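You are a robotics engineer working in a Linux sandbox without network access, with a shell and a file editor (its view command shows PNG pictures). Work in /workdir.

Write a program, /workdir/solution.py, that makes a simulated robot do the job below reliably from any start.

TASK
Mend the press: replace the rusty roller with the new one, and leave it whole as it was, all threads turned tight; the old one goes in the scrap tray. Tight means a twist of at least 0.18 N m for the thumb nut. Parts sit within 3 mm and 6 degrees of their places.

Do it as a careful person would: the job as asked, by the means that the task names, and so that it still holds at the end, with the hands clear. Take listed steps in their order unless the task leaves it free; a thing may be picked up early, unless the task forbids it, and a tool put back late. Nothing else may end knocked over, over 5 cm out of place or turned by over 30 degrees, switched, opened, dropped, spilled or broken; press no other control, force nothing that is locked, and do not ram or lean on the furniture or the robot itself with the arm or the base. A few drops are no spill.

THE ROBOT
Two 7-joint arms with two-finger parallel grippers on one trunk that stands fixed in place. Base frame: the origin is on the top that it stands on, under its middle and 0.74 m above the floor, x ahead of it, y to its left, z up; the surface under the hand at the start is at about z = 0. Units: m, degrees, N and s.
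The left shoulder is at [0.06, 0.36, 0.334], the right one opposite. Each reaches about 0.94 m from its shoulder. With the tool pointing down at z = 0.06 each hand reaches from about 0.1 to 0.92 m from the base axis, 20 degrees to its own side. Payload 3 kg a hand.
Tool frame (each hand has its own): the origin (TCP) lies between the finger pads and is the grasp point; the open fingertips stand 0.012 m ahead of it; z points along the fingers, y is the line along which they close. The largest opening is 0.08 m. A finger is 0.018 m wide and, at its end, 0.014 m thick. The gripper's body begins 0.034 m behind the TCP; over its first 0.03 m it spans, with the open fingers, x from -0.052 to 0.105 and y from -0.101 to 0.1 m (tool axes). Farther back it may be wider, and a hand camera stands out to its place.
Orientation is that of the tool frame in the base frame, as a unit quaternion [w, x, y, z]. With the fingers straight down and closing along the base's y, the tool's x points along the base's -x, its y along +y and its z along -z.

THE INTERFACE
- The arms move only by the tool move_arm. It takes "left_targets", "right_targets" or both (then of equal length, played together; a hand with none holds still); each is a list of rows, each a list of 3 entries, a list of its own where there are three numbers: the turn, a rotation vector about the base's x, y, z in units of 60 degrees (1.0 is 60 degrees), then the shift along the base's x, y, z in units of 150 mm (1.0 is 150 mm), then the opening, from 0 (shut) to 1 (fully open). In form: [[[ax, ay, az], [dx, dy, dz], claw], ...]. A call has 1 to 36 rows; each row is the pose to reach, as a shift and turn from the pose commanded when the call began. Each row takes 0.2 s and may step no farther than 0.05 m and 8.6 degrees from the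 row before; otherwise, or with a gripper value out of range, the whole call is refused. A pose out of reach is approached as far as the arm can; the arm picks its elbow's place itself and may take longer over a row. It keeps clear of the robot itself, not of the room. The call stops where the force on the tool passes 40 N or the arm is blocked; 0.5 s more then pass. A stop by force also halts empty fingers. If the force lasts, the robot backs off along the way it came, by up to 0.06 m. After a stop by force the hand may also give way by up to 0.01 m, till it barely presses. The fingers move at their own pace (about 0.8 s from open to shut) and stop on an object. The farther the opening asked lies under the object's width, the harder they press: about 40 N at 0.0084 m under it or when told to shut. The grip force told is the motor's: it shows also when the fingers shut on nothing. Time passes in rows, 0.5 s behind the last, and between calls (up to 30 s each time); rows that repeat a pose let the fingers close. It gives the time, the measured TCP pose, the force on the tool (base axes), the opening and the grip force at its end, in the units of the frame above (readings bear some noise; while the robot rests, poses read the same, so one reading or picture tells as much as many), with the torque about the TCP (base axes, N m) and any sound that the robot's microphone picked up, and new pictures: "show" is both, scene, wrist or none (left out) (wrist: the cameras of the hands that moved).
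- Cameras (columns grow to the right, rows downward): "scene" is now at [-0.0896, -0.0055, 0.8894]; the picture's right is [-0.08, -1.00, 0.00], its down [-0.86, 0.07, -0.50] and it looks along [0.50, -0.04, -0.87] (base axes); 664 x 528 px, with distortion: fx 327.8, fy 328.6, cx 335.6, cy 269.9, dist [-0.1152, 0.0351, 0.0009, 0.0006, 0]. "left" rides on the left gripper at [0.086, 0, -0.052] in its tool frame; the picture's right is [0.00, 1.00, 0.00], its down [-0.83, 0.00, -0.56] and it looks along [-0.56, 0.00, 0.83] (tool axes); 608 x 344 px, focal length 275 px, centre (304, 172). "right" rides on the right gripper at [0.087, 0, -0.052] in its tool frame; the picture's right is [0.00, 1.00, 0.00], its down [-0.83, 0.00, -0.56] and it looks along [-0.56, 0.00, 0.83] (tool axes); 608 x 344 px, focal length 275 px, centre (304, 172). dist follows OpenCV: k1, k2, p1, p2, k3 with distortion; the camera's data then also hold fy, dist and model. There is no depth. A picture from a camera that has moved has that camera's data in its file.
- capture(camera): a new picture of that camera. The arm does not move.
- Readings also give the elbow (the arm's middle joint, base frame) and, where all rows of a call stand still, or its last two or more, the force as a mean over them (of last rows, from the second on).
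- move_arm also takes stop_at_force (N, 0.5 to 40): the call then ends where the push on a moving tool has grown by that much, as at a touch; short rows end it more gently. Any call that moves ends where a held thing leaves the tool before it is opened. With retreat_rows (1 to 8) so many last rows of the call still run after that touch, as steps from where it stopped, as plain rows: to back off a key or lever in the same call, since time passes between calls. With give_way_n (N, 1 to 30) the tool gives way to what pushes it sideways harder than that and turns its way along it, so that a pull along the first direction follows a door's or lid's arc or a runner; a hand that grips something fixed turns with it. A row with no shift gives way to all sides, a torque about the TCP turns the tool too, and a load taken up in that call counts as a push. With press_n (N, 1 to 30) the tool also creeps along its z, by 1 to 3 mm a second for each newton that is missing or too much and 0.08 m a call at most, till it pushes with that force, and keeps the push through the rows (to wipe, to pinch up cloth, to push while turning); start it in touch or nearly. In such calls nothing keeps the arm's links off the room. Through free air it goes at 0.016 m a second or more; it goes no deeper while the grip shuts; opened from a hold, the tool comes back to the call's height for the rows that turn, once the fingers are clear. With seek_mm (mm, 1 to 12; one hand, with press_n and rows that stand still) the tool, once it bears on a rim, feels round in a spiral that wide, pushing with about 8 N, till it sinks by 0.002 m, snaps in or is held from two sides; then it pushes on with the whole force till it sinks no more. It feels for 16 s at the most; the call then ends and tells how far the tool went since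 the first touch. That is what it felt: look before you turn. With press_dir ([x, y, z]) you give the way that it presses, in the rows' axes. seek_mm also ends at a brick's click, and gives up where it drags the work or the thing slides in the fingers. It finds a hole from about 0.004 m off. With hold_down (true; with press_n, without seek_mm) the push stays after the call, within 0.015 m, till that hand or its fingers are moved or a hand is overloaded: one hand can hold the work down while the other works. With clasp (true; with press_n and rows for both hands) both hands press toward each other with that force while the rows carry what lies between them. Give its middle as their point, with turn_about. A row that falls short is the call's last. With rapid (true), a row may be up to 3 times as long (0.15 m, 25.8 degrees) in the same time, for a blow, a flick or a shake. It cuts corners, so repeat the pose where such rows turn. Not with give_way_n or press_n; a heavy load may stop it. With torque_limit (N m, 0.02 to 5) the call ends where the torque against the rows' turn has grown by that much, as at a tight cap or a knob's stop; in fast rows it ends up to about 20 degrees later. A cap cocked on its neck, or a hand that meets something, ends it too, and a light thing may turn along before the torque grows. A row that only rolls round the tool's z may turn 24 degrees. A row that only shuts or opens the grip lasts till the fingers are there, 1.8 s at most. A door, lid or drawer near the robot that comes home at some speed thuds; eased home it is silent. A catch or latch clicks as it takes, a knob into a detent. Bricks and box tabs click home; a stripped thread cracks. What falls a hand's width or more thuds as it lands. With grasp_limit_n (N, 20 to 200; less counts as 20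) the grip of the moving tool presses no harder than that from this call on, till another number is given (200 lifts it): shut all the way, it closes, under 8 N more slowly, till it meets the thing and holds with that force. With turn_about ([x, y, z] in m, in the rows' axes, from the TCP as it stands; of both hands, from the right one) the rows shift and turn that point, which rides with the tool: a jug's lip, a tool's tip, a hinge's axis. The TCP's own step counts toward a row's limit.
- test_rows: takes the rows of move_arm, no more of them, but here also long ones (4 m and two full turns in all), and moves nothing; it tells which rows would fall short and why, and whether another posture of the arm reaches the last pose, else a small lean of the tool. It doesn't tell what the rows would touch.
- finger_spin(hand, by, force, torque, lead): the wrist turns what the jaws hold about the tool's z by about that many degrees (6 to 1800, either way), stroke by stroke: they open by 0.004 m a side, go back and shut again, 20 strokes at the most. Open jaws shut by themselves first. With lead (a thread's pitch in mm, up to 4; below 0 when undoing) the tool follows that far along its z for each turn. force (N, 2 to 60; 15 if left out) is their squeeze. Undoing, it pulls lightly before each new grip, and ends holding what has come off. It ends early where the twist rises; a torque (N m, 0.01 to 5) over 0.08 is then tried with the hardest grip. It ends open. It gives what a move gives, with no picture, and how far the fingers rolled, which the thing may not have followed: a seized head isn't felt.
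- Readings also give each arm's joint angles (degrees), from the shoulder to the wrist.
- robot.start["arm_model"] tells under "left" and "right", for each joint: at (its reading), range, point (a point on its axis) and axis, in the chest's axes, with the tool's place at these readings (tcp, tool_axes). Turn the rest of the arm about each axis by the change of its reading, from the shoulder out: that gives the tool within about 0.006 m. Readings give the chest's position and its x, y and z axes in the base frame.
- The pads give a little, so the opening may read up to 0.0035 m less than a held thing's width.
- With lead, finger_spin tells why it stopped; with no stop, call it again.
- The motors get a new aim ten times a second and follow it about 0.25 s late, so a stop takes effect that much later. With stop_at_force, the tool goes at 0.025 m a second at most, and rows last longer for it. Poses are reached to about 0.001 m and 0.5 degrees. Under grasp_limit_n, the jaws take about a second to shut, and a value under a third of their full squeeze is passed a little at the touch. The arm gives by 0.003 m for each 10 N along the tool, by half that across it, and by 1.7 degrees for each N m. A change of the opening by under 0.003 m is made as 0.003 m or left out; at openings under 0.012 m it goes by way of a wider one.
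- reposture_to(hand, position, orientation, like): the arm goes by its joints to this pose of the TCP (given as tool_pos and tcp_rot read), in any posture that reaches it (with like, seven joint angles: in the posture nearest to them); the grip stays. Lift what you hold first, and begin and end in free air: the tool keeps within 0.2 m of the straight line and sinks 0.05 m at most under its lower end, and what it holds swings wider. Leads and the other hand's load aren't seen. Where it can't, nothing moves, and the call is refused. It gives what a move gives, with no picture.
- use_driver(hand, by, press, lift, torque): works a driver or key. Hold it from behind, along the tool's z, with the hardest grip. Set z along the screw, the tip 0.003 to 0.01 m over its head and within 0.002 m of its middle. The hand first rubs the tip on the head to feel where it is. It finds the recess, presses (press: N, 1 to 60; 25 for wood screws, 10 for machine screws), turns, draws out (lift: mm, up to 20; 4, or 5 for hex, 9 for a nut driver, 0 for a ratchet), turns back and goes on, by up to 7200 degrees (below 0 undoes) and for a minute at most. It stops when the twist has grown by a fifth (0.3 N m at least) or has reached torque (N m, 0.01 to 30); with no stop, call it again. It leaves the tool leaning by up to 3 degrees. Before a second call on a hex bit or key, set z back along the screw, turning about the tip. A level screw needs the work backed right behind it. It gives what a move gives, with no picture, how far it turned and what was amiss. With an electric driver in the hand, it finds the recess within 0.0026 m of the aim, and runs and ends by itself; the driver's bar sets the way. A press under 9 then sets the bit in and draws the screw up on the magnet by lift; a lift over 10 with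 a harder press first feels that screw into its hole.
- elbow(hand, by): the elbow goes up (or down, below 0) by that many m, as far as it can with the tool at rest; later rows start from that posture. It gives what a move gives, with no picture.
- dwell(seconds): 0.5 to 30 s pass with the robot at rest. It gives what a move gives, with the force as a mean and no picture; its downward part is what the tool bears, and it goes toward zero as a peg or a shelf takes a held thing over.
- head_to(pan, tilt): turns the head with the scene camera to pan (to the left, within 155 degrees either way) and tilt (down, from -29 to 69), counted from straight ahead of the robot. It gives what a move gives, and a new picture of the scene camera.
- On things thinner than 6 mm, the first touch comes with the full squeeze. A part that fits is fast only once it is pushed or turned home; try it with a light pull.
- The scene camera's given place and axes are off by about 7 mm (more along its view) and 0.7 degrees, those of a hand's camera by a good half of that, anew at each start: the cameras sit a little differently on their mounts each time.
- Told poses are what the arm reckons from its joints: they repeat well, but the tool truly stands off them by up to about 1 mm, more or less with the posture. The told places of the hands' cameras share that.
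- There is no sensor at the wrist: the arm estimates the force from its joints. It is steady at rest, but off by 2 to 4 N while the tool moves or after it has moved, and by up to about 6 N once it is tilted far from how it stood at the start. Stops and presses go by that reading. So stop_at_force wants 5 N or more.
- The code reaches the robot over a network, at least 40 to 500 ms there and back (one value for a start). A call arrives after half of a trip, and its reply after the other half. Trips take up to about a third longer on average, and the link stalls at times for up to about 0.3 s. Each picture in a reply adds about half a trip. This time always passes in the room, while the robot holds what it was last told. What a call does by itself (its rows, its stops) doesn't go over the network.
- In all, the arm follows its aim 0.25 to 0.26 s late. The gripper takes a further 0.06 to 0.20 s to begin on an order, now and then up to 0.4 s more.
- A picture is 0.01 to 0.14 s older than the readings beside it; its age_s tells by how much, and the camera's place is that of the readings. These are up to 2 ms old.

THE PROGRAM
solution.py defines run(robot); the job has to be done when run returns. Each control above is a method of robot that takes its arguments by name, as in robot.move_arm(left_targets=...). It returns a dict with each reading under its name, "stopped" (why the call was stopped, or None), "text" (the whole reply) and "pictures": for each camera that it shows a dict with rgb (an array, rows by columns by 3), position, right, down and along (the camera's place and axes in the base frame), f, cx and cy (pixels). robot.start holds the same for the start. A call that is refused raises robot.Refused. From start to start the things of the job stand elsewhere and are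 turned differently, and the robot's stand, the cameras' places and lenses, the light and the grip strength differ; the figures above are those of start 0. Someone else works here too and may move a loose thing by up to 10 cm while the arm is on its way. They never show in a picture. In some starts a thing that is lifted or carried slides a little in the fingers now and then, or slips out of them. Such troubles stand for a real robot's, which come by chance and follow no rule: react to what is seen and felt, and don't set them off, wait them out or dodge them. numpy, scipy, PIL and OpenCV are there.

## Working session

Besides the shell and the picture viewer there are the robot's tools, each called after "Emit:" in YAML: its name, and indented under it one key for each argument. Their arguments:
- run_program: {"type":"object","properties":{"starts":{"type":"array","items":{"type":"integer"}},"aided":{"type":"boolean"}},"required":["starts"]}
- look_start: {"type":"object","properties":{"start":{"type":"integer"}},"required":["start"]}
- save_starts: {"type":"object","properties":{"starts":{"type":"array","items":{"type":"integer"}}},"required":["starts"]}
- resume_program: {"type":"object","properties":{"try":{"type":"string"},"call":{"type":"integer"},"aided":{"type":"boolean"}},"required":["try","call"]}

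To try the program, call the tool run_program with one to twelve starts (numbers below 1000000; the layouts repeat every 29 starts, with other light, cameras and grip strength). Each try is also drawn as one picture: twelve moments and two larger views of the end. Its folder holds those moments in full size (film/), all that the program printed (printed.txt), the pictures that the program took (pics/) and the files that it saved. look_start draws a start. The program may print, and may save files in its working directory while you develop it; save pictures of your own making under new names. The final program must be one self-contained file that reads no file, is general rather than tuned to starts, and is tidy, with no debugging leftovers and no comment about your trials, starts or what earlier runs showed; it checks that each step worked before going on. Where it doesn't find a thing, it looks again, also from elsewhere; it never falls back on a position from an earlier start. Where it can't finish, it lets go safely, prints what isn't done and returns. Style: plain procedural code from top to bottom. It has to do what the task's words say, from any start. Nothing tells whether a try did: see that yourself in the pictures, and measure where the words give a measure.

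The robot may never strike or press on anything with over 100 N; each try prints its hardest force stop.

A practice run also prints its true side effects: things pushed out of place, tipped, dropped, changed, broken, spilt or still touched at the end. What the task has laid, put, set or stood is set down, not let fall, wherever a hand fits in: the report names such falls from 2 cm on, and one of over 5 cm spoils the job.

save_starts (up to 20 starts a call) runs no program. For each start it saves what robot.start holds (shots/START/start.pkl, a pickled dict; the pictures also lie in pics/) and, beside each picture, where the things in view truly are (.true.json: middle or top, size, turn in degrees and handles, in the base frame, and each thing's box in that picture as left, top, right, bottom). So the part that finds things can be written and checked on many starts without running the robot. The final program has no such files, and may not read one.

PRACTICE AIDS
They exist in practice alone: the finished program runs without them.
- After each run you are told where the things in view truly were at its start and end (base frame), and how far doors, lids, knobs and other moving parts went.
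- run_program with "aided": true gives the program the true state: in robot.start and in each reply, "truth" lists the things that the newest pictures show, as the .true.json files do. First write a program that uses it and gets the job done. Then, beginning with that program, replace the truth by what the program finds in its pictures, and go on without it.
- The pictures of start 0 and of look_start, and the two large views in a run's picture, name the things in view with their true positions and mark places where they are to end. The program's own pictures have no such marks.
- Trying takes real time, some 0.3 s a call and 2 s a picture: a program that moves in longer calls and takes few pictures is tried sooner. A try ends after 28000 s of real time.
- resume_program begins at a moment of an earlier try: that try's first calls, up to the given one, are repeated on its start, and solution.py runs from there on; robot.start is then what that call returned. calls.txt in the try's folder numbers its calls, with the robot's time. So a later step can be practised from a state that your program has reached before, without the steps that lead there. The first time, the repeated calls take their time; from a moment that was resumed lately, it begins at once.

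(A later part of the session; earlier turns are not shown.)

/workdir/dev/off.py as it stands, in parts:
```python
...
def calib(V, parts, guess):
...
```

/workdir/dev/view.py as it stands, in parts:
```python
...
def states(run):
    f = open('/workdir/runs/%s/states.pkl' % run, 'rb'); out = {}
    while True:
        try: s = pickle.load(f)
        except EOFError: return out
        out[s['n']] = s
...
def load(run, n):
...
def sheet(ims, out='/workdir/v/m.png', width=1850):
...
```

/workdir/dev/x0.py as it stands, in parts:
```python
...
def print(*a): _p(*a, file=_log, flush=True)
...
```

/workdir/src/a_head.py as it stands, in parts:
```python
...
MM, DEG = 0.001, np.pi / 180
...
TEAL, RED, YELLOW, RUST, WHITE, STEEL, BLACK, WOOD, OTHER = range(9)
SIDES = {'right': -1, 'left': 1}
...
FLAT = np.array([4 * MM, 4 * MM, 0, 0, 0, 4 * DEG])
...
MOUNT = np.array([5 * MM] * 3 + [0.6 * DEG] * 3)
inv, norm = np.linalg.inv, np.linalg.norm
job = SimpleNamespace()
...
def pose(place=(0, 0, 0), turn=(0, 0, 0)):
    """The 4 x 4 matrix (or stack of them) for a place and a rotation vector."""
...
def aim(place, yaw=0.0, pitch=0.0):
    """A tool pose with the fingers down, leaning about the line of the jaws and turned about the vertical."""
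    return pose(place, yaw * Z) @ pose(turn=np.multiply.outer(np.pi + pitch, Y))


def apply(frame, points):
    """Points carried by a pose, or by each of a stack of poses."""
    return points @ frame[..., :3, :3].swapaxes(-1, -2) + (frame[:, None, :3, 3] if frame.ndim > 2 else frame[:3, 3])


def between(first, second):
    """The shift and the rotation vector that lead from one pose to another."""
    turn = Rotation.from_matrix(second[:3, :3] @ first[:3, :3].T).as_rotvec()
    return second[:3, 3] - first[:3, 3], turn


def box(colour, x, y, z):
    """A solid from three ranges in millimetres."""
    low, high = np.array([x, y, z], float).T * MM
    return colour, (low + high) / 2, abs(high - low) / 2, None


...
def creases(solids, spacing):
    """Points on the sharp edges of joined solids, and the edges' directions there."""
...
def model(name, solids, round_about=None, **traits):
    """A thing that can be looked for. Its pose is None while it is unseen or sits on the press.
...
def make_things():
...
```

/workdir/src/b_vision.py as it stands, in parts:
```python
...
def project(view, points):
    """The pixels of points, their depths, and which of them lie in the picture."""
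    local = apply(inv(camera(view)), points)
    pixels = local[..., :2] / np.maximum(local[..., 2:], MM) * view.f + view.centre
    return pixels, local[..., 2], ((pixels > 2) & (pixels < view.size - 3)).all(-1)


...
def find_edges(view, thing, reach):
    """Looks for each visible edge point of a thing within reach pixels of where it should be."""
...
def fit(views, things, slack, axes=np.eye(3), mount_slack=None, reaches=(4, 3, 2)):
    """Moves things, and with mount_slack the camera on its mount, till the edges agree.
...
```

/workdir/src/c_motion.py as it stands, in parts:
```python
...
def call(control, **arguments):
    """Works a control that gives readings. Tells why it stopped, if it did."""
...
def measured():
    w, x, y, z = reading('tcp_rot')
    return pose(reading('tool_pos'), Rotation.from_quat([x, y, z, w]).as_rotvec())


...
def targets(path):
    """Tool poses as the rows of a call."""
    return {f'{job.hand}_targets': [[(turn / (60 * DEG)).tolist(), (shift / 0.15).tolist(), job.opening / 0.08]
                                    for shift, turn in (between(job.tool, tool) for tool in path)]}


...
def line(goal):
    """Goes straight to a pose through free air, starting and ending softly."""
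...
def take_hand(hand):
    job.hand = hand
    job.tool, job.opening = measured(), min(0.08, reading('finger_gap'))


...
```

```bash
cd /workdir/runs && grep -h -- "-> True\|-> False" 019*/log.txt | cut -c14-200; cd ../dev; python3 view.py 019_start34 526 531 535 604 608 621 658 677 987
```

```text
   -> True left [305.4 0.1 8.7|-179.7 0.0 0.0] err(0.4 0.1 -0.3) yaw-90 tilt0/0 mount [-4.2 2.4 3.9|-0.4 0.2 -0.3] ['0.81', '0.80', '0.84', '0.71']
   -> True right [305.2 -0.6 9.7|179.7 0.0 0.0] err(0.2 -0.6 0.7) yaw-90 tilt0/0 mount [2.5 0.4 2.4|0.0 -0.1 0.2] ['0.72', '0.90', '0.97', '0.79']
   -> True left [354.2 49.4 9.1|-0.1 0.0 0.0] err(-0.8 -0.6 0.1) yaw-90 tilt0/0 mount [2.8 0.0 -3.7|0.1 -0.5 0.1] ['0.84', '0.87', '0.97', '0.80']
   -> True right [353.7 50.1 10.0|0.2 0.0 0.0] err(-1.3 0.1 1.0) yaw-90 tilt0/0 mount [0.6 -1.1 7.2|0.1 0.2 -0.2] ['0.76', '0.84', '0.97', '0.83']
   -> True left [355.3 -49.5 8.6|0.1 0.0 0.0] err(0.3 0.5 -0.4) yaw-90 tilt0/0 mount [-3.9 -2.3 -6.6|0.2 -0.0 0.0] ['0.81', '0.90', '0.92', '0.80']
   -> True right [355.2 -49.2 9.8|-0.1 0.0 0.0] err(0.2 0.8 0.8) yaw-90 tilt0/0 mount [0.6 -0.5 8.4|0.0 -0.2 -0.4] ['0.78', '0.87', '0.98', '0.79']
   -> True left [355.2 -0.9 9.3|0.3 0.0 0.0] err(0.2 -0.9 0.3) yaw-90 tilt0/0 mount [2.1 3.9 1.0|-0.2 -0.2 0.2] ['0.80', '0.87', '0.99', '0.81']
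   -> True right [354.8 -0.6 9.8|-0.0 0.0 0.0] err(-0.2 -0.6 0.8) yaw-90 tilt0/0 mount [-2.0 -1.6 6.4|0.1 -0.4 -0.3] ['0.80', '0.86', '0.97', '0.83']
   -> True left [305.5 -50.6 9.1|0.7 0.0 0.0] err(0.5 -0.6 0.1) yaw-90 tilt0/0 mount [-2.7 -1.9 11.8|-0.3 0.3 -0.0] ['0.79', '0.86', '0.99', '0.78']
   -> True right [303.8 -49.7 10.0|-0.2 0.0 0.0] err(-1.2 0.3 1.0) yaw-90 tilt0/0 mount [-0.2 -1.9 -9.9|0.6 -0.4 -0.1] ['0.77', '0.81', '0.96', '0.77']
   -> True left [354.8 -49.7 8.3|0.2 0.0 0.0] err(-0.2 0.3 -0.7) yaw-90 tilt0/0 mount [0.1 0.3 1.0|0.1 0.1 -0.1] ['0.86', '0.91', '0.97', '0.80']
   -> True right [354.2 -49.9 10.0|-0.1 0.0 0.0] err(-0.8 0.1 1.0) yaw-90 tilt0/0 mount [2.7 -0.6 -5.3|-0.1 0.0 0.0] ['0.77', '0.87', '0.92', '0.85']
   -> True left [355.1 50.0 9.4|-0.1 0.0 0.0] err(0.1 -0.0 0.4) yaw-90 tilt0/0 mount [2.7 -1.6 0.8|-0.0 -0.6 0.2] ['0.83', '0.88', '0.98', '0.80']
   -> True right [355.2 51.0 9.2|-0.3 0.0 0.0] err(0.2 1.0 0.2) yaw-90 tilt0/0 mount [8.2 -5.1 5.1|0.6 0.0 0.1] ['0.76', '0.82', '0.95', '0.81']
   -> True left [305.4 0.8 8.8|0.1 0.0 0.0] err(0.4 0.8 -0.2) yaw-90 tilt0/0 mount [0.6 4.6 -6.7|-0.1 0.2 -0.0] ['0.78', '0.89', '0.97', '0.78']
   -> True right [305.4 1.2 10.1|-0.2 0.0 0.0] err(0.4 1.2 1.1) yaw-90 tilt0/0 mount [-1.7 -0.6 4.2|0.5 -0.1 -0.1] ['0.77', '0.85', '0.96', '0.86']
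   -> True left [355.5 0.9 7.3|0.4 0.0 0.0] err(0.5 0.9 -1.7) yaw-90 tilt0/0 mount [-6.4 -1.5 -6.8|-0.3 0.3 -0.3] ['0.84', '0.88', '0.89', '0.76']
   -> True right [355.3 0.3 10.0|0.0 0.0 0.0] err(0.3 0.3 1.0) yaw-90 tilt0/0 mount [-0.9 -3.8 3.1|0.7 -0.5 0.1] ['0.74', '0.83', '0.96', '0.82']
   -> True left [304.9 -49.9 8.3|-0.0 0.0 0.0] err(-0.1 0.1 -0.7) yaw-90 tilt0/0 mount [1.9 -3.3 -4.7|-0.3 -0.1 -0.2] ['0.75', '0.84', '0.98', '0.79']
   -> True right [305.3 -49.9 9.5|-0.4 0.0 0.0] err(0.3 0.1 0.5) yaw-90 tilt0/0 mount [4.2 2.0 3.5|0.2 -0.5 0.0] ['0.78', '0.85', '0.97', '0.80']
   -> True left [354.9 -49.8 9.1|-0.2 0.0 0.0] err(-0.1 0.2 0.1) yaw-90 tilt0/0 mount [0.9 -0.8 -5.1|0.0 -0.1 0.1] ['0.80', '0.88', '0.97', '0.76']
   -> True right [354.7 -49.3 9.8|-0.2 0.0 0.0] err(-0.3 0.7 0.8) yaw-90 tilt0/0 mount [2.0 2.1 1.9|0.1 0.1 -0.1] ['0.72', '0.81', '0.94', '0.82']
   -> True left [354.8 49.6 9.2|-0.1 0.0 0.0] err(-0.2 -0.4 0.2) yaw-90 tilt0/0 mount [-1.2 1.7 1.1|0.3 -0.0 0.1] ['0.78', '0.89', '0.99', '0.78']
   -> True right [354.2 49.3 9.2|-0.0 0.0 0.0] err(-0.8 -0.7 0.2) yaw-90 tilt0/0 mount [-1.6 -1.7 1.4|0.1 -0.6 -0.1] ['0.78', '0.83', '0.97', '0.81']
```

View /workdir/v/m.png

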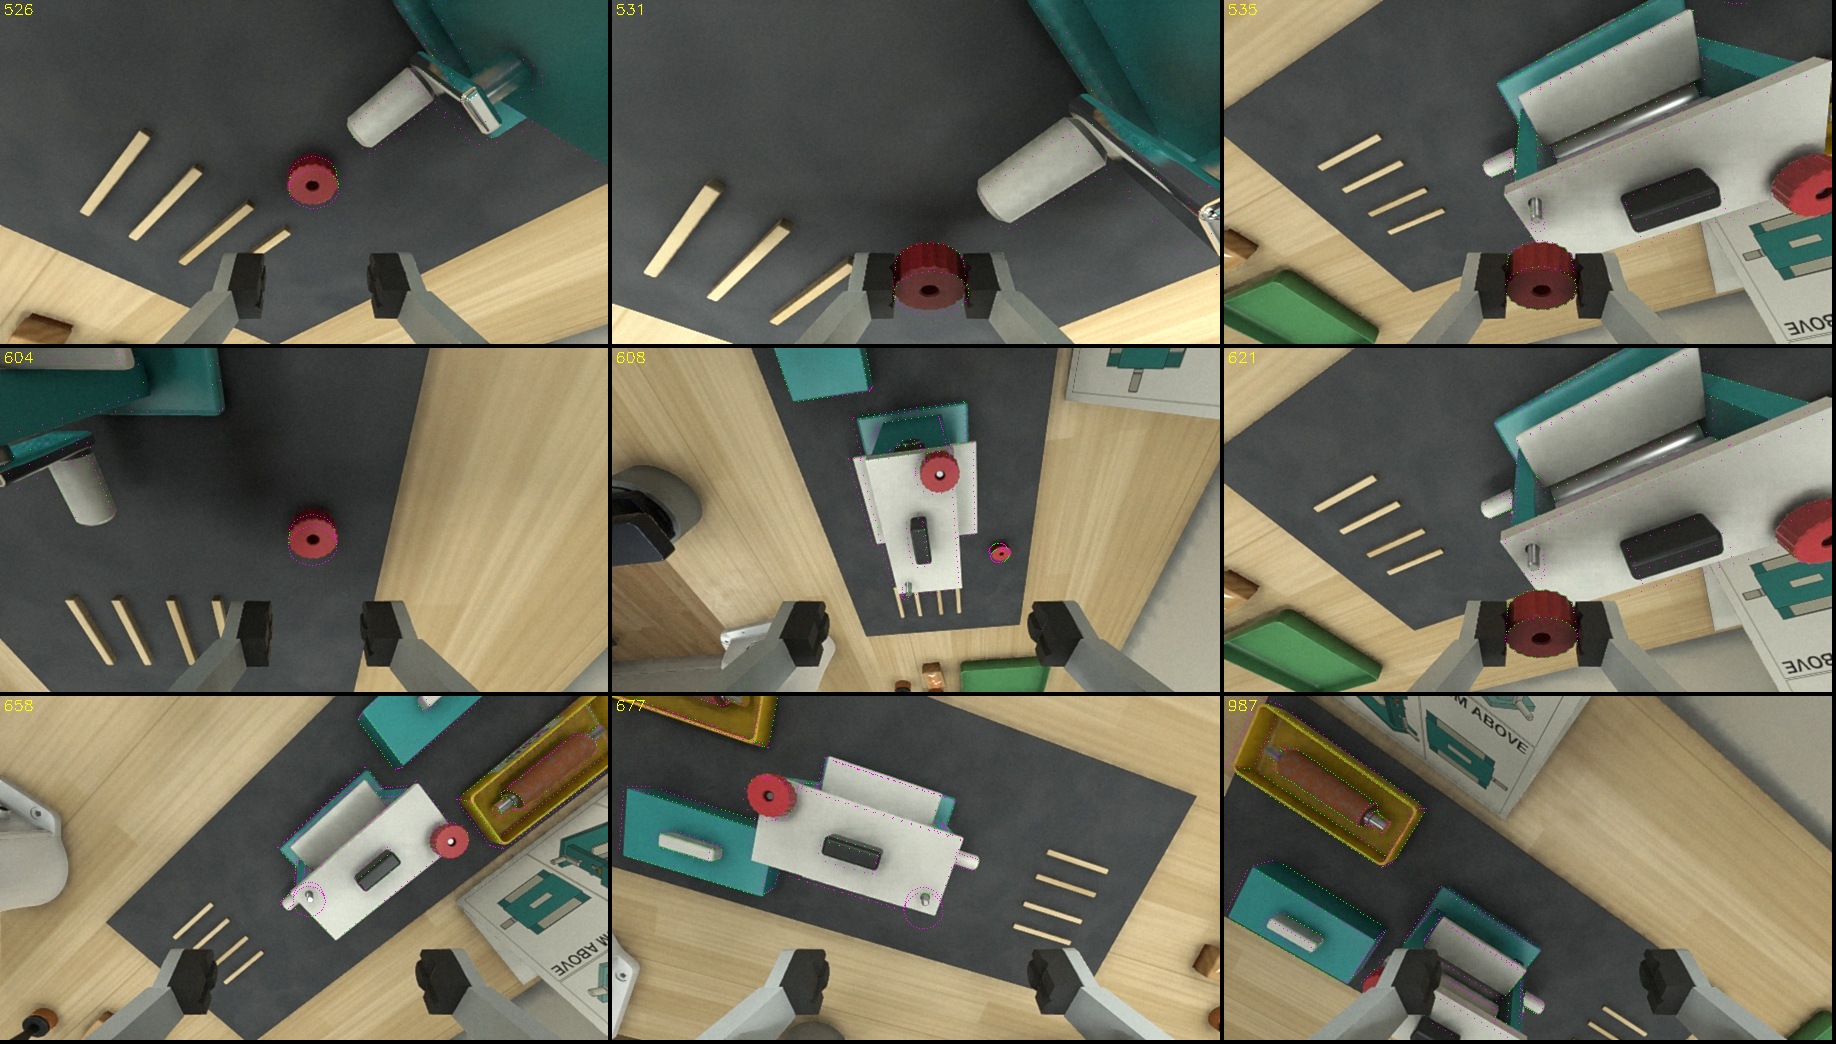

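```bash
cd /workdir/dev && cat > t_f.py <<'EOF'
from view import *
ims=[]
for run in ('019_start34','019_start30','019_start28'):
    S=list(states(run))
    for n in (S[0],S[1],S[5]):
        v=load(run,n); g=states(run)[n]['gap']; print(run,n,v.hand,g,v.f,v.centre, (inv(v.tool)@v.told)[:3,3]*1e3)
        ims.append(cv2.resize(v.rgb[235:344,110:260],None,fx=4,fy=4,interpolation=cv2.INTER_CUBIC))
sheet(ims)
EOF
python3 t_f.py
```

```text
019_start34 12 left 0.0801 275.4 [303.5 171.5] [ 86.36324566  -0.1384497  -51.07230786]
019_start34 16 left 0.0801 275.4 [303.5 171.5] [ 86.71838985   0.49213325 -51.5737207 ]
019_start34 35 right 0.0801 275.4 [303.5 171.5] [ 86.17078966  -0.52724385 -52.54138392]
019_start30 12 left 0.0801 275.4 [303.5 171.5] [ 86.10146338  -0.08779366 -51.09902441]
019_start30 16 left 0.0801 275.4 [303.5 171.5] [ 86.61584258  -0.43937522 -51.20305424]
019_start30 35 right 0.0801 275.4 [303.5 171.5] [ 85.99389246   0.42980021 -52.24113064]
019_start28 11 left 0.08 275.4 [303.5 171.5] [ 86.49294524  -0.24460803 -51.78330416]
019_start28 15 left 0.08 275.4 [303.5 171.5] [ 87.23506779  -0.16880911 -51.64256433]
019_start28 34 right 0.08 275.4 [303.5 171.5] [ 86.04370771  -0.21030414 -52.26103841]
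```

View /workdir/v/m.png

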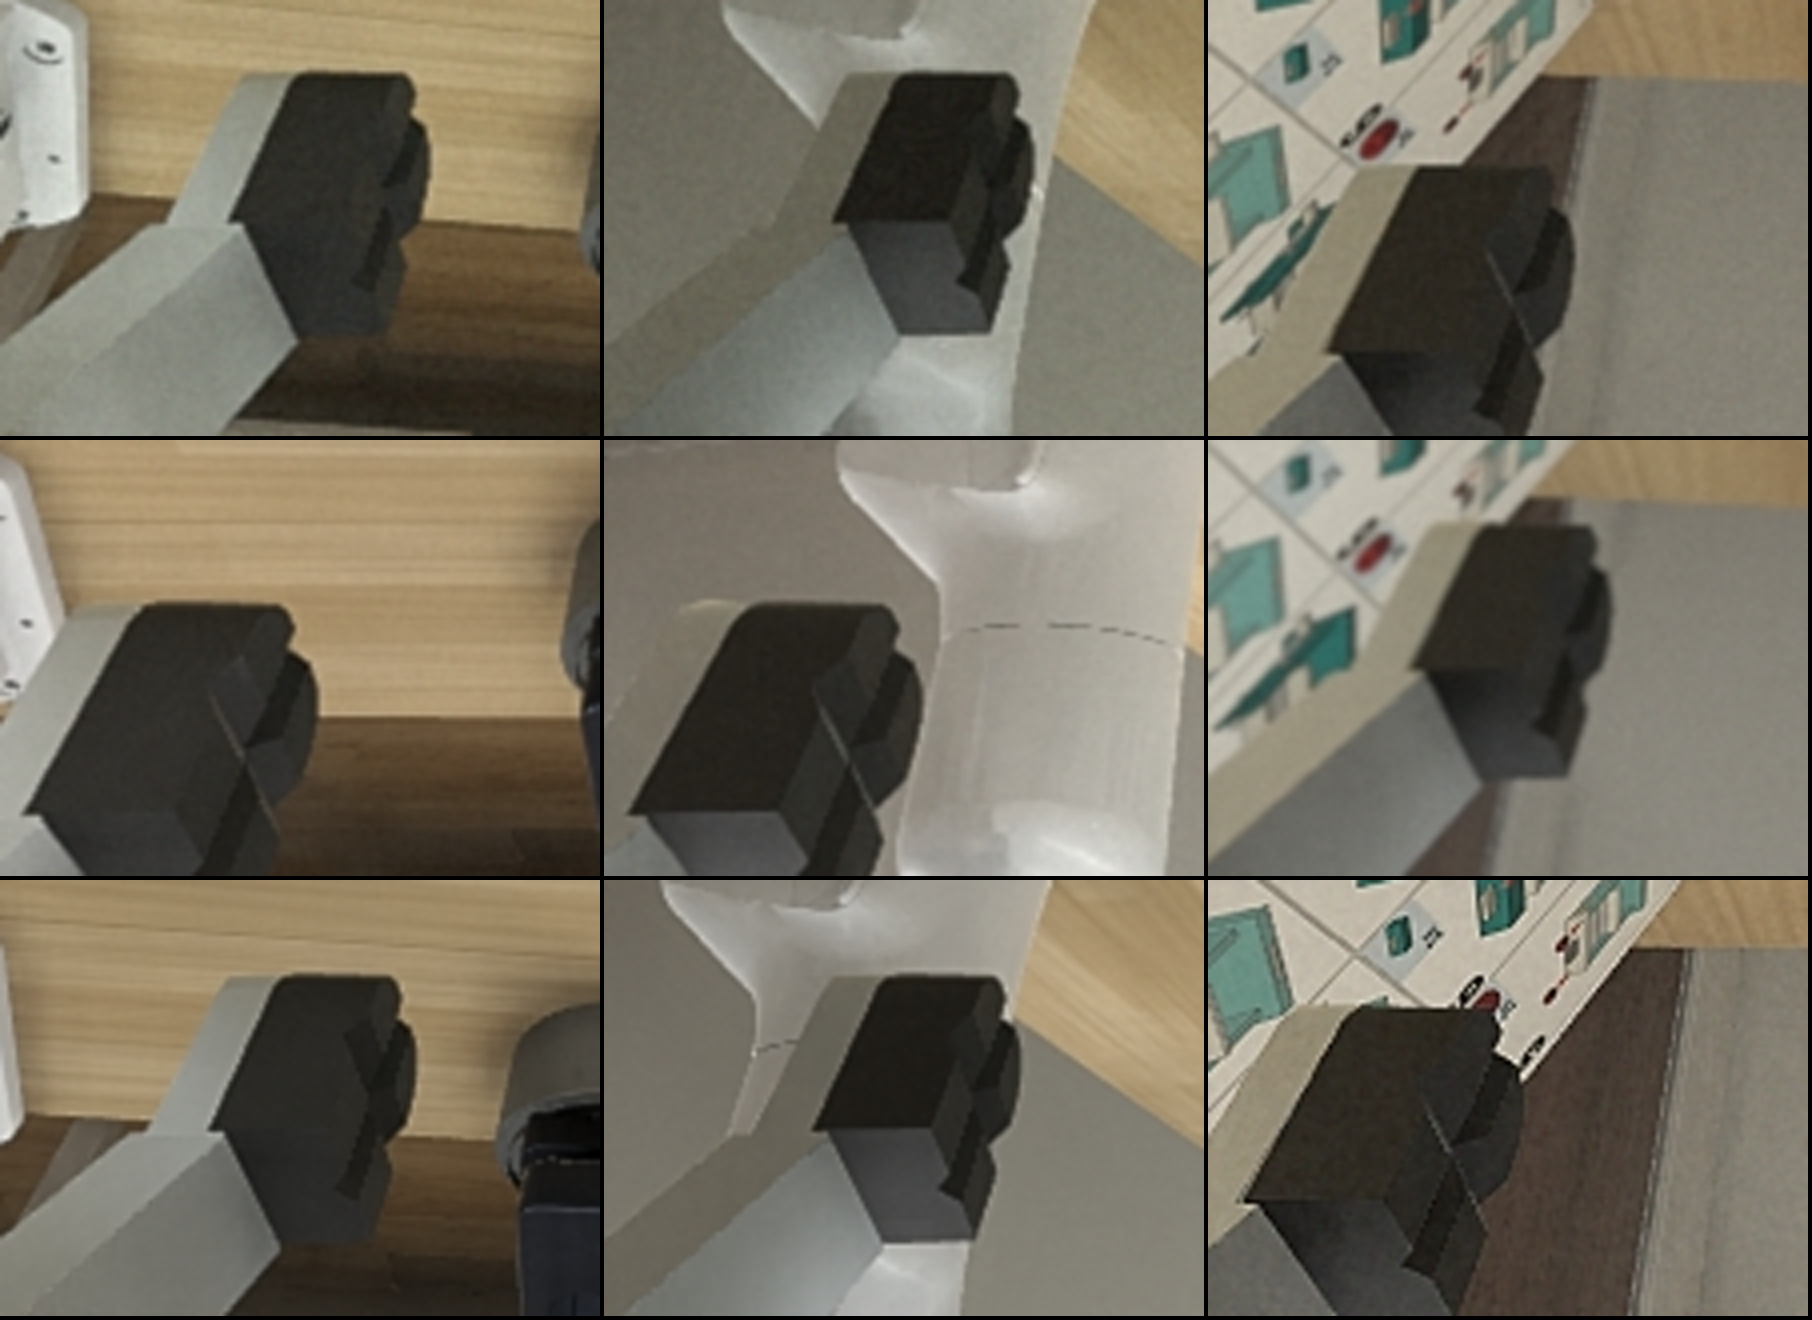

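```bash
cd /workdir/dev && cat > t_f2.py <<'EOF'
from view import *
for run in ('019_start34','019_start30'):
    S=states(run); out={'left':[],'right':[]}
    for n in list(S)[:70]:
        v=load(run,n); M=inv(v.tool)@v.told
        out[v.hand].append(np.r_[M[:3,3]*1e3, Rotation.from_matrix(M[:3,:3]).as_euler('ZYX',degrees=True), n])
    for h,a in out.items():
        a=np.array(a); print(run,h,len(a)); np.set_printoptions(precision=2,suppress=True,linewidth=150); print(a.mean(0),a.std(0)); 
        if h=='right': print(a[:14])
import json
for s in range(4):
    st=pickle.load(open('/workdir/shots/%d/start.pkl'%s,'rb'))
    for h in ('left','right'):
        job.reply=st; job.hand=h; p=st['pictures'][h]; told=pose(p['position']); told[:3,:3]=np.array([p['right'],p['down'],p['along']]).T
        M=inv(measured())@told; print(s,h,M[:3,3]*1e3,Rotation.from_matrix(M[:3,:3]).as_euler('ZYX',degrees=True))
print({k:v for k,v in p.items() if k!='rgb'}); print(st['left_tcp_rot'], st['left_tool_pos'])
EOF
python3 t_f2.py; head -c 1500 ../runs/019_start34/calls.txt; cat ../runs/019_start34/pics/012_*.json | head -c 900
```

```text
019_start34 left 35
[ 86.2    0.08 -51.4   89.93   0.08 -34.16 261.4 ] [ 0.22  0.21  0.25  0.05  0.1   0.05 93.23]
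019_start34 right 35
[ 86.45  -0.37 -52.34  89.95   0.01 -34.3  127.89] [ 0.39  0.32  0.21  0.05  0.09  0.06 62.23]
[[ 85.95   0.02 -52.3   89.92   0.11 -34.18  31.  ]
 [ 86.17  -0.53 -52.54  89.96   0.06 -34.3   35.  ]
 [ 86.64  -0.37 -52.3   89.91  -0.01 -34.33  39.  ]
 [ 87.    -0.1  -52.35  89.94  -0.07 -34.26  43.  ]
 [ 86.01  -0.56 -52.63  89.9    0.03 -34.22  47.  ]
 [ 86.44  -0.21 -52.42  89.95   0.01 -34.34  50.  ]
 [ 86.38  -0.33 -52.48  89.92   0.13 -34.33  54.  ]
 [ 86.17  -0.54 -52.28  89.98   0.14 -34.32  59.  ]
 [ 86.41  -0.26 -52.49  89.95   0.04 -34.34  64.  ]
 [ 85.95  -0.54 -52.74  89.88   0.04 -34.2   70.  ]
 [ 86.25  -0.8  -52.16  89.91   0.07 -34.39  75.  ]
 [ 87.24  -0.31 -51.85  89.88  -0.12 -34.34  88.  ]
 [ 86.31  -0.43 -52.34  90.01   0.02 -34.3   93.  ]
 [ 86.14  -0.37 -52.6   89.89  -0.01 -34.29  99.  ]]
019_start30 left 13
[ 86.37  -0.27 -51.29  89.96  -0.   -34.27 170.77] [  0.24   0.24   0.22   0.05   0.08   0.06 102.42]
019_start30 right 57
[ 86.23   0.52 -52.47  89.95   0.03 -34.15 196.09] [  0.47   0.33   0.19   0.04   0.06   0.06 104.93]
[[ 87.19   0.13 -52.89  89.95  -0.14 -34.21  31.  ]
 [ 85.99   0.43 -52.24  89.93  -0.03 -34.2   35.  ]
 [ 86.57   0.58 -52.59  89.89   0.03 -34.1   39.  ]
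 [ 85.73  -0.24 -53.04  89.97   0.16 -34.19  43.  ]
 [ 86.8    0.96 -52.25  89.94  -0.06 -34.1   47.  ]
 [ 86.51   0.68 -52.11  89.96  -0.02 -34.12  50.  ]
 [ 86.38   0.49 -52.47  89.83  -0.03 -34.13  54.  ]
 [ 86.58   1.03 -52.37  89.97  -0.07 -34.15  59.  ]
 [ 86.64   0.56 -52.48  89.92  -0.   -34.14  64.  ]
 [ 86.63   0.8  -52.04  89.92   0.05 -34.14  70.  ]
 [ 86.45   0.76 -52.36  89.95  -0.03 -34.13  75.  ]
 [ 85.63  -0.38 -52.5   89.89   0.15 -34.26  88.  ]
 [ 86.61   0.58 -52.55  89.83   0.01 -34.16  93.  ]
 [ 86.71   0.68 -52.55  89.88   0.03 -34.14  99.  ]]
0 left [ 86.1  -0.6 -51.2] [ 90.    -0.02 -34.15]
0 right [ 86.   -0.9 -52.1] [ 90.02   0.01 -34.21]
1 left [ 86.1   -0.47 -51.37] [ 90.01   0.08 -34.18]
1 right [ 86.    -0.7  -52.47] [ 90.01   0.05 -34.18]
2 left [ 86.5   0.5 -51.4] [ 90.03  -0.06 -34.22]
2 right [ 86.2    0.7  -52.47] [ 89.99  -0.04 -34.19]
3 left [ 86.3   0.  -51.3] [ 90.05  -0.01 -34.27]
3 right [ 85.9  -0.1 -52.3] [ 90.02   0.   -34.29]
{'position': array([ 0.42, -0.15,  0.49]), 'right': array([ 0.,  1., -0.]), 'down': array([ 0.83, -0.  ,  0.56]), 'along': array([ 0.56, -0.  , -0.83]), 'f': 275.4, 'cx': 304.0, 'cy': 172.0, 'age_s': 0.121}
[0.0, 0.0, 1.0, 0.0] [0.4445, 0.2925, 0.4307]
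1 1.1 s move_arm
2 4.7 s move_arm
3 7.9 s move_arm
4 9.0 s move_arm
5 10.2 s head_to
6 10.5 s test_rows
7 10.6 s test_rows
8 10.7 s test_rows
9 14.8 s move_arm
10 18.8 s move_arm
11 20.7 s move_arm
12 20.8 s capture
13 21.0 s test_rows
14 25.5 s move_arm
15 26.5 s move_arm
16 26.6 s capture
17 26.9 s test_rows
18 28.1 s move_arm
19 31.0 s move_arm
20 31.1 s capture
21 31.4 s test_rows
22 36.6 s move_arm
23 37.8 s move_arm
24 38.0 s capture
25 43.2 s move_arm
26 48.1 s move_arm
27 49.2 s head_to
28 49.5 s test_rows
29 54.4 s move_arm
30 56.2 s move_arm
31 56.3 s capture
32 56.6 s test_rows
33 61.6 s move_arm
34 62.6 s move_arm
35 62.8 s capture
36 63.0 s test_rows
37 64.2 s move_arm
38 67.1 s move_arm
39 67.2 s capture
40 67.5 s test_rows
41 72.7 s move_arm
42 74.0 s move_arm
43 74.1 s capture
44 77.7 s test_rows
45 78.9 s move_arm
46 85.0 s move_arm
47 85.1 s capture
48 85.3 s test_rows
49 88.8 s move_arm
50 88.9 s capture
51 95.5 s reposture_to
52 95.7 s test_rows
53 97.3 s move_arm
54 97.5 s capture
55 99.6 s move_arm
56 102.6 s move_arm
57 104.3 s move_arm
58 106.3 s move_arm
59 106.4 s capture
60 106.9 s test_rows
61 107.9 s move_arm
62 110.5 s move_arm
63 112.6 s move_arm
64 112.7 s capture
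65 114.0 s move_arm
66 117.0 s move_arm
67 118.4 s move_arm
68 120.5 s move_arm
69 121.5 s move_arm
70 121.6 s capture
71 122.4 s test_rows
72 124.0 s move_arm
73 126.5 s move_arm
74 127.5 s move_arm
75 127.6 s capture
76 130.0 s move_arm
77 133.0 s move_arm
78 136.7 s move_arm
79 188cat: '../runs/019_start34/pics/012_*.json': No such file or directory
```

```bash
cd /workdir && cp -r src dev/src_v19 && cat src/a_head.py src/b_vision.py src/c_motion.py > solution.py && cat >> solution.py <<'EOF'

def run(robot):
    np.set_printoptions(precision=3, suppress=True, linewidth=200)
    job.robot, job.reply, job.held, job.arms, job.cramped = robot, robot.start, None, robot.start['arm_model'], False
    def rel(p):
        told = pose(p['position']); told[:3, :3] = np.array([p['right'], p['down'], p['along']]).T
        M = inv(measured()) @ told
        return np.r_[M[:3, 3] * 1e3, Rotation.from_matrix(M[:3, :3]).as_euler('ZYX', degrees=True)]
    for hand, s in SIDES.items():
        take_hand(hand)
        print(hand, rel(robot.start['pictures'][hand]), repr(robot.start['pictures'][hand]['down'].tolist()), robot.start['pictures'][hand]['position'].tolist())
        for place, yaw, pitch in (((0.35, 0.3 * s, 0.35), 0, 0), ((0.3, 0.1 * s, 0.3), 60, 0), ((0.4, 0.1 * s, 0.32), -60, 20), ((0.33, 0.62 * s, 0.4), 0, 0)):
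            line(aim(place, yaw * DEG, pitch * DEG))
            a = measured()
            c = robot.capture(camera=hand); print('cap ', rel(c['pictures'][hand]), list(c))
            call('move_arm', **targets([job.tool]), show='wrist')
            print('row ', rel(job.reply['pictures'][hand]), between(a, measured())[0] * 1e3, between(job.tool, measured())[0] * 1e3, list(job.reply['pictures']))
            a = measured(); call('dwell', seconds=1); print('dwell', between(a, measured())[0] * 1e3)
EOF
```

```text
(no output)
```

Emit:
run_program:
  starts: [34]
  aided: true

```text
start 34: the program ran to its end; ended at 52 s after 32 calls; force stops 0; side effects: none; picture: runs/020_start34/film.png
truly, at the start (base frame, m): new roller middle [0.305, -0.24, 0.025], turned -90.0 degrees; top cover middle [0.355, 0.0, 0.156], turned -90.0 degrees; press scrap top [0.44, 0.23, 0.013], turned -90.0 degrees; leaflet middle [0.618, 0.27, 0.133], turned -90.0 degrees; scrap tray middle [0.44, 0.23, 0.023], turned -90.0 degrees; press crank middle [0.355, -0.012, 0.062], turned to -0.0 degrees (shut 0.0, open 360.0); die press frame middle [0.355, 0.0, 0.081], turned -90.0 degrees
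truly, at the end (base frame, m): new roller middle [0.305, -0.24, 0.025], turned -90.0 degrees; top cover middle [0.355, 0.0, 0.156], turned -90.0 degrees; press scrap top [0.44, 0.23, 0.013], turned -90.0 degrees; paint middle [0.32, -0.605, 0.025], turned -90.0 degrees; dabber middle [0.245, -0.555, 0.034], turned 90.0 degrees; woodblock middle [0.325, -0.5, 0.012], turned -85.0 degrees; tray middle [0.48, -0.55, 0.013], turned -90.0 degrees
truly, parts that move: press crank turns from 0 (shut) to 360 (open) degrees: -0 at the start, -0 to -0 on the way, -0 at the end
right [ 85.8     0.2   -52.5    89.927   0.116 -34.1  ] [0.828, -0.0001, 0.5606] [0.3574, -0.2671, 0.4732]
cap  [ 86.1     0.3   -51.7    89.915   0.122 -34.097] ['stopped', 'text', 'taken', 'truth', 'pictures']
row  [ 85.8     0.1   -52.4    89.909   0.113 -34.1  ] [-0.1  0.3 -0.5] [-0.25   0.375 -0.425] ['right']
dwell [0.  0.  0.1]
cap  [ 85.767  -0.687 -52.587  89.983   0.148 -34.322] ['stopped', 'text', 'taken', 'truth', 'pictures']
row  [ 85.865  -0.662 -52.587  89.945   0.154 -34.343] [ 0.1 -0.1  0.1] [-0.2  -0.25 -0.05] ['right']
dwell [0. 0. 0.]
cap  [ 86.281   0.703 -52.315  89.983   0.021 -34.077] ['stopped', 'text', 'taken', 'truth', 'pictures']
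row  [ 86.23    0.642 -52.354  90.007   0.025 -34.064] [0.  0.1 0. ] [-0.3   -0.05   0.075] ['right']
dwell [0. 0. 0.]
cap  [ 85.696  -0.035 -52.071  89.908   0.058 -34.119] ['stopped', 'text', 'taken', 'truth', 'pictures']
row  [ 85.796  -0.14  -51.972  89.927   0.144 -34.139] [0.1 0.1 0.1] [-0.05   0.325  0.4  ] ['right']
dwell [0. 0. 0.]
left [ 85.997   0.072 -51.372  89.942   0.154 -34.125] [0.8267, 0.001, 0.5627] [0.4375, 0.2477, 0.4284]
cap  [ 85.594   0.071 -51.743  89.922   0.171 -34.049] ['stopped', 'text', 'taken', 'truth', 'pictures']
row  [ 85.897   0.175 -51.472  89.92    0.08  -34.135] [ 0.5 -0.1  0.2] [ 0.35   0.275 -0.1  ] ['left']
dwell [0. 0. 0.]
cap  [ 86.016  -0.11  -51.849  90.013   0.195 -34.271] ['stopped', 'text', 'taken', 'truth', 'pictures']
row  [ 86.052  -0.396 -51.749  89.964   0.181 -34.257] [-0.2  0.2  0.1] [ 0.25  -0.025  0.025] ['left']
dwell [0. 0. 0.]
cap  [ 86.26    0.379 -51.533  89.978  -0.026 -34.036] ['stopped', 'text', 'taken', 'truth', 'pictures']
row  [ 86.342   0.429 -51.504  89.953  -0.041 -34.047] [ 0.  -0.1  0. ] [-0.3   -0.175  0.375] ['left']
dwell [0. 0. 0.]
cap  [ 86.105  -0.166 -51.257  89.872   0.13  -34.223] ['stopped', 'text', 'taken', 'truth', 'pictures']
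row  [ 86.103   0.136 -51.327  89.885   0.035 -34.113] [ 0.1 -0.3  0.1] [-0.05  0.   -0.05] ['left']
dwell [0. 0. 0.]
```

```bash
cd /workdir/dev && cat > t_f3.py <<'EOF'
from view import *
import view, copy, os
D={}
for run in sorted(os.path.basename(p) for p in glob.glob('/workdir/runs/019*'))+sorted(os.path.basename(p) for p in glob.glob('/workdir/runs/018*')):
    S=states(run); ns=list(S)
    for hand in ('left','right'):
        mine=[n for n in ns if S[n]['hand']==hand]
        if run.startswith('018') and hand=='left': continue
        if len(mine)<5: continue
        after=S[[n for n in ns if n>mine[3]][0]]
        views=[load(run,n) for n in mine[:4]]
        tr=[x for v in views for x in v.truth if x['name']=='die press frame'][0]
        P=after['things']['press'][0]
        yaw=0 if P[0,0]>0 else np.pi
        D[run,hand]=dict(views=views,mount=after['mounts'][hand],true=pose(np.array(tr['centre'])-(0,0,.072),yaw*Z),est=P)
pickle.dump(D,open('/workdir/dev/calib.pkl','wb')); print(len(D))
def pads(tool,gap):
    g=gap/2/MM
    t=model('pads',[box(BLACK,(-8.75,8.75),((g+2)*s,(g+10)*s),(-8.5,9.5)) for s in (-1,1)]); t.pose=tool; return t
ims=[]
for (run,hand),d in list(D.items())[:9]:
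    job.mounts={hand:d['mount']}; v=d['views'][0]; im=np.mean([w.rgb for w in d['views']],0).astype(np.uint8)
    im=cv2.resize(im,None,fx=4,fy=4,interpolation=cv2.INTER_CUBIC)
    t=pads(v.tool,.08); px=project(v,apply(t.pose,creases(t.solids,.5*MM)[0]))[0]
    for u in px: cv2.circle(im,tuple(((u+.5)*4-.5).round().astype(int)),1,(0,255,0),-1)
    ims.append(im[235*4:344*4,110*4:260*4])
sheet(ims)
EOF
python3 t_f3.py
```

```text
32
```

View /workdir/v/m.png

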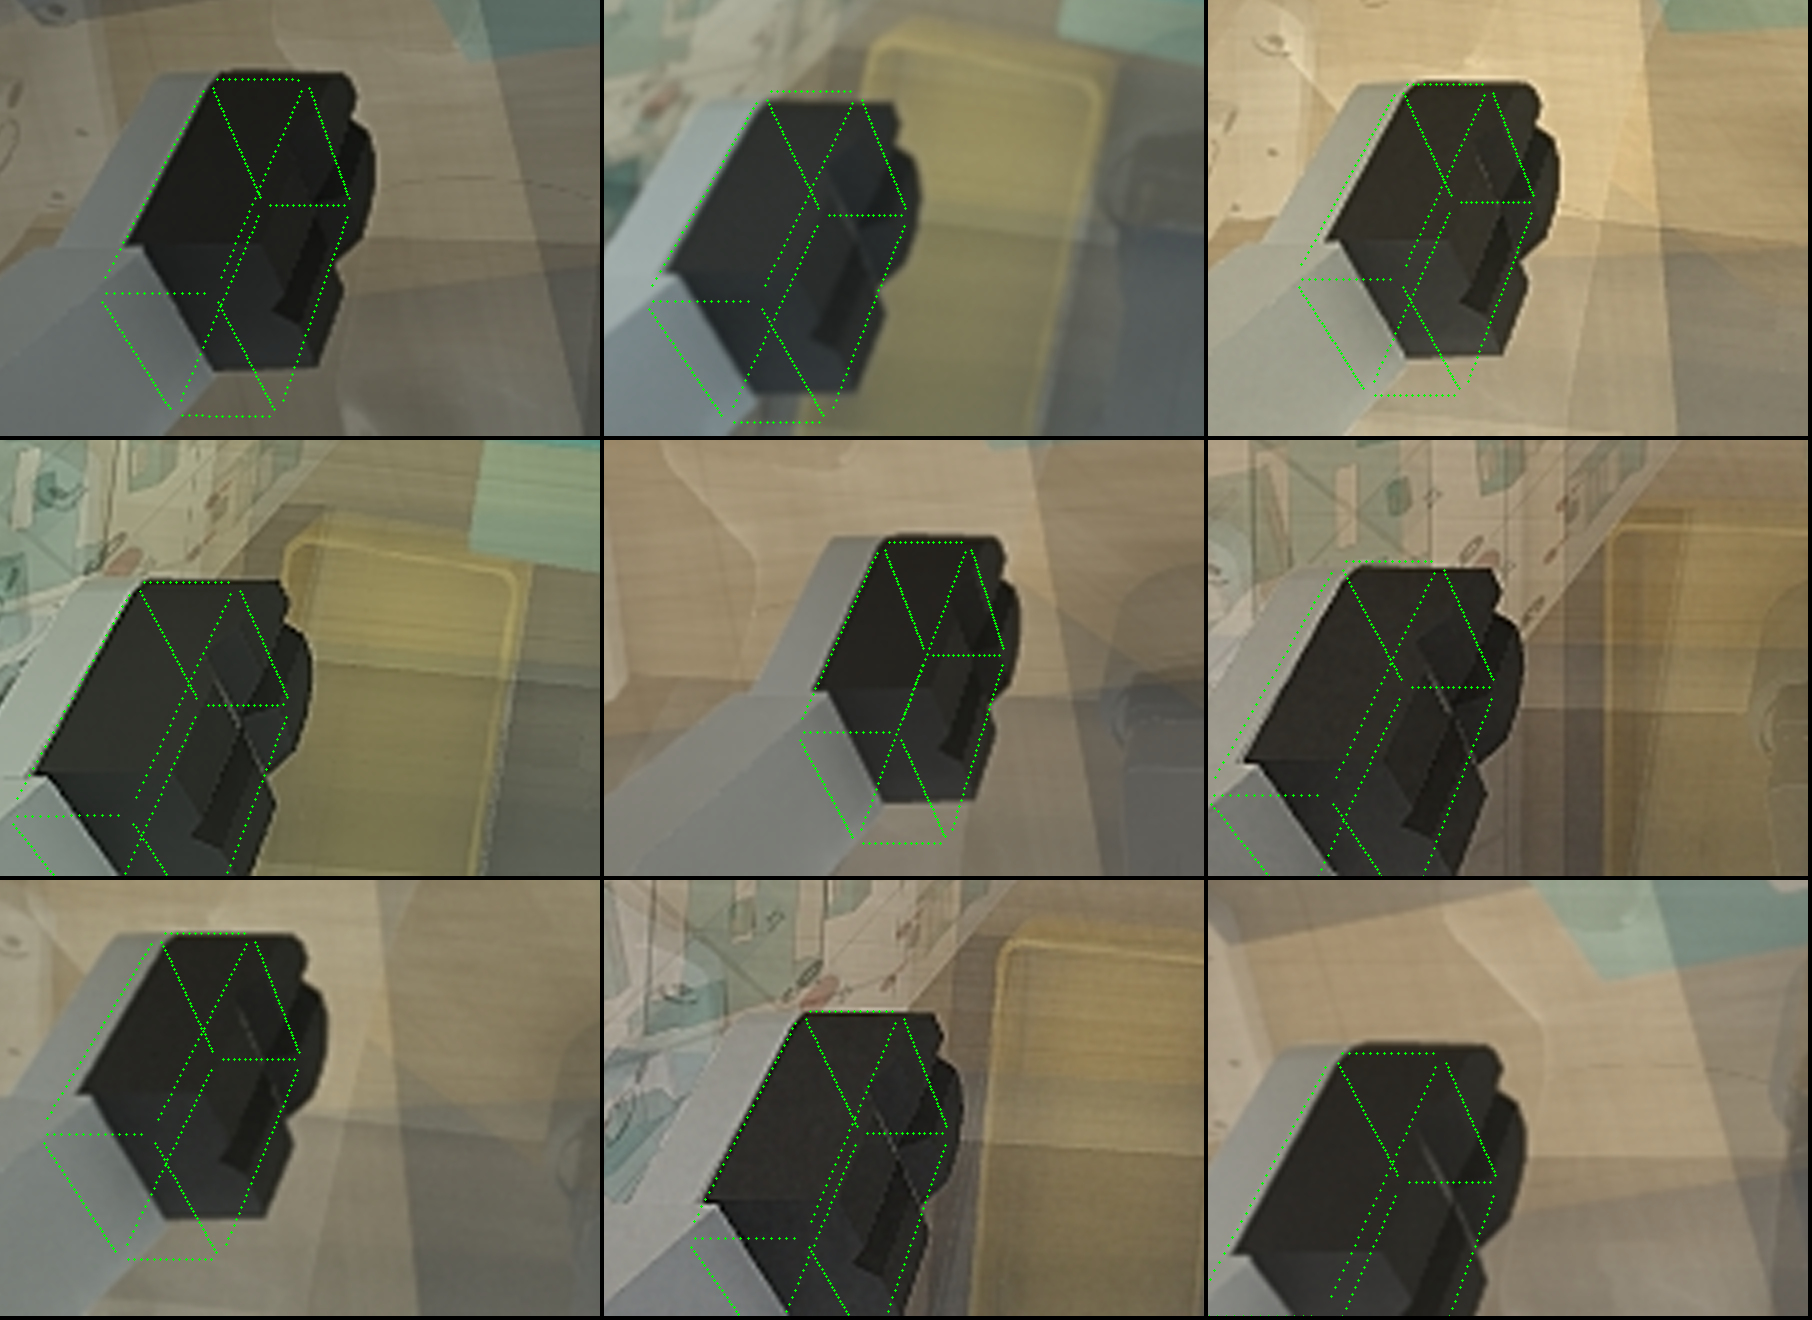

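```bash
cd /workdir/dev && cat > t_f4.py <<'EOF'
from view import *
import view, copy, os
np.set_printoptions(precision=2,suppress=True,linewidth=170)
D=pickle.load(open('calib.pkl','rb')); make_things(); P=job.press; res={0:[],1:[]}
for (run,hand),d in list(D.items())[:24]:
    for hyp in (0,1):
        views=[copy.copy(v) for v in d['views']]; job.mounts={hand:d['mount']}
        if hyp:
            rigs=[inv(v.tool)@v.told for v in views]; rig=pose(np.mean([r[:3,3] for r in rigs],0),Rotation.from_matrix([r[:3,:3] for r in rigs]).mean().as_rotvec())
            for v in views: v.told=v.tool@rig
        P.pose=d['true']
        fit(views,[P],np.array([2*MM,2*MM,0,0,0,DEG]),mount_slack=MOUNT,reaches=(6,4,3,2,2))
        base=P.pose; o=[]; ws=[]
        for v in views:
            P.pose=base; e=find_edges(v,P,3); ws.append(np.sqrt((e.weight*np.minimum(e.offset**2,2)).sum()/e.weight.sum()))
            fit([v],[P],FLAT+(0,0,4*MM,0,0,0)); o.append((P.pose-base)[:3,3]*1e3)
        res[hyp].append(np.r_[np.sqrt(np.mean(np.square(o),0)),np.mean(ws),(base-d['true'])[:2,3]*1e3])
        d['mount%d'%hyp]=job.mounts[hand]
for h in (0,1): a=np.array(res[h]); print(h,a.mean(0),a.std(0))
pickle.dump(D,open('calib.pkl','wb'))
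EOF
python3 t_f4.py
```

```text
0 [ 0.1   0.18  0.25  0.64 -0.08  0.13] [0.06 0.07 0.08 0.03 0.52 0.58]
1 [0.1  0.18 0.26 0.64 0.02 0.03] [0.05 0.08 0.11 0.02 0.37 0.38]
```

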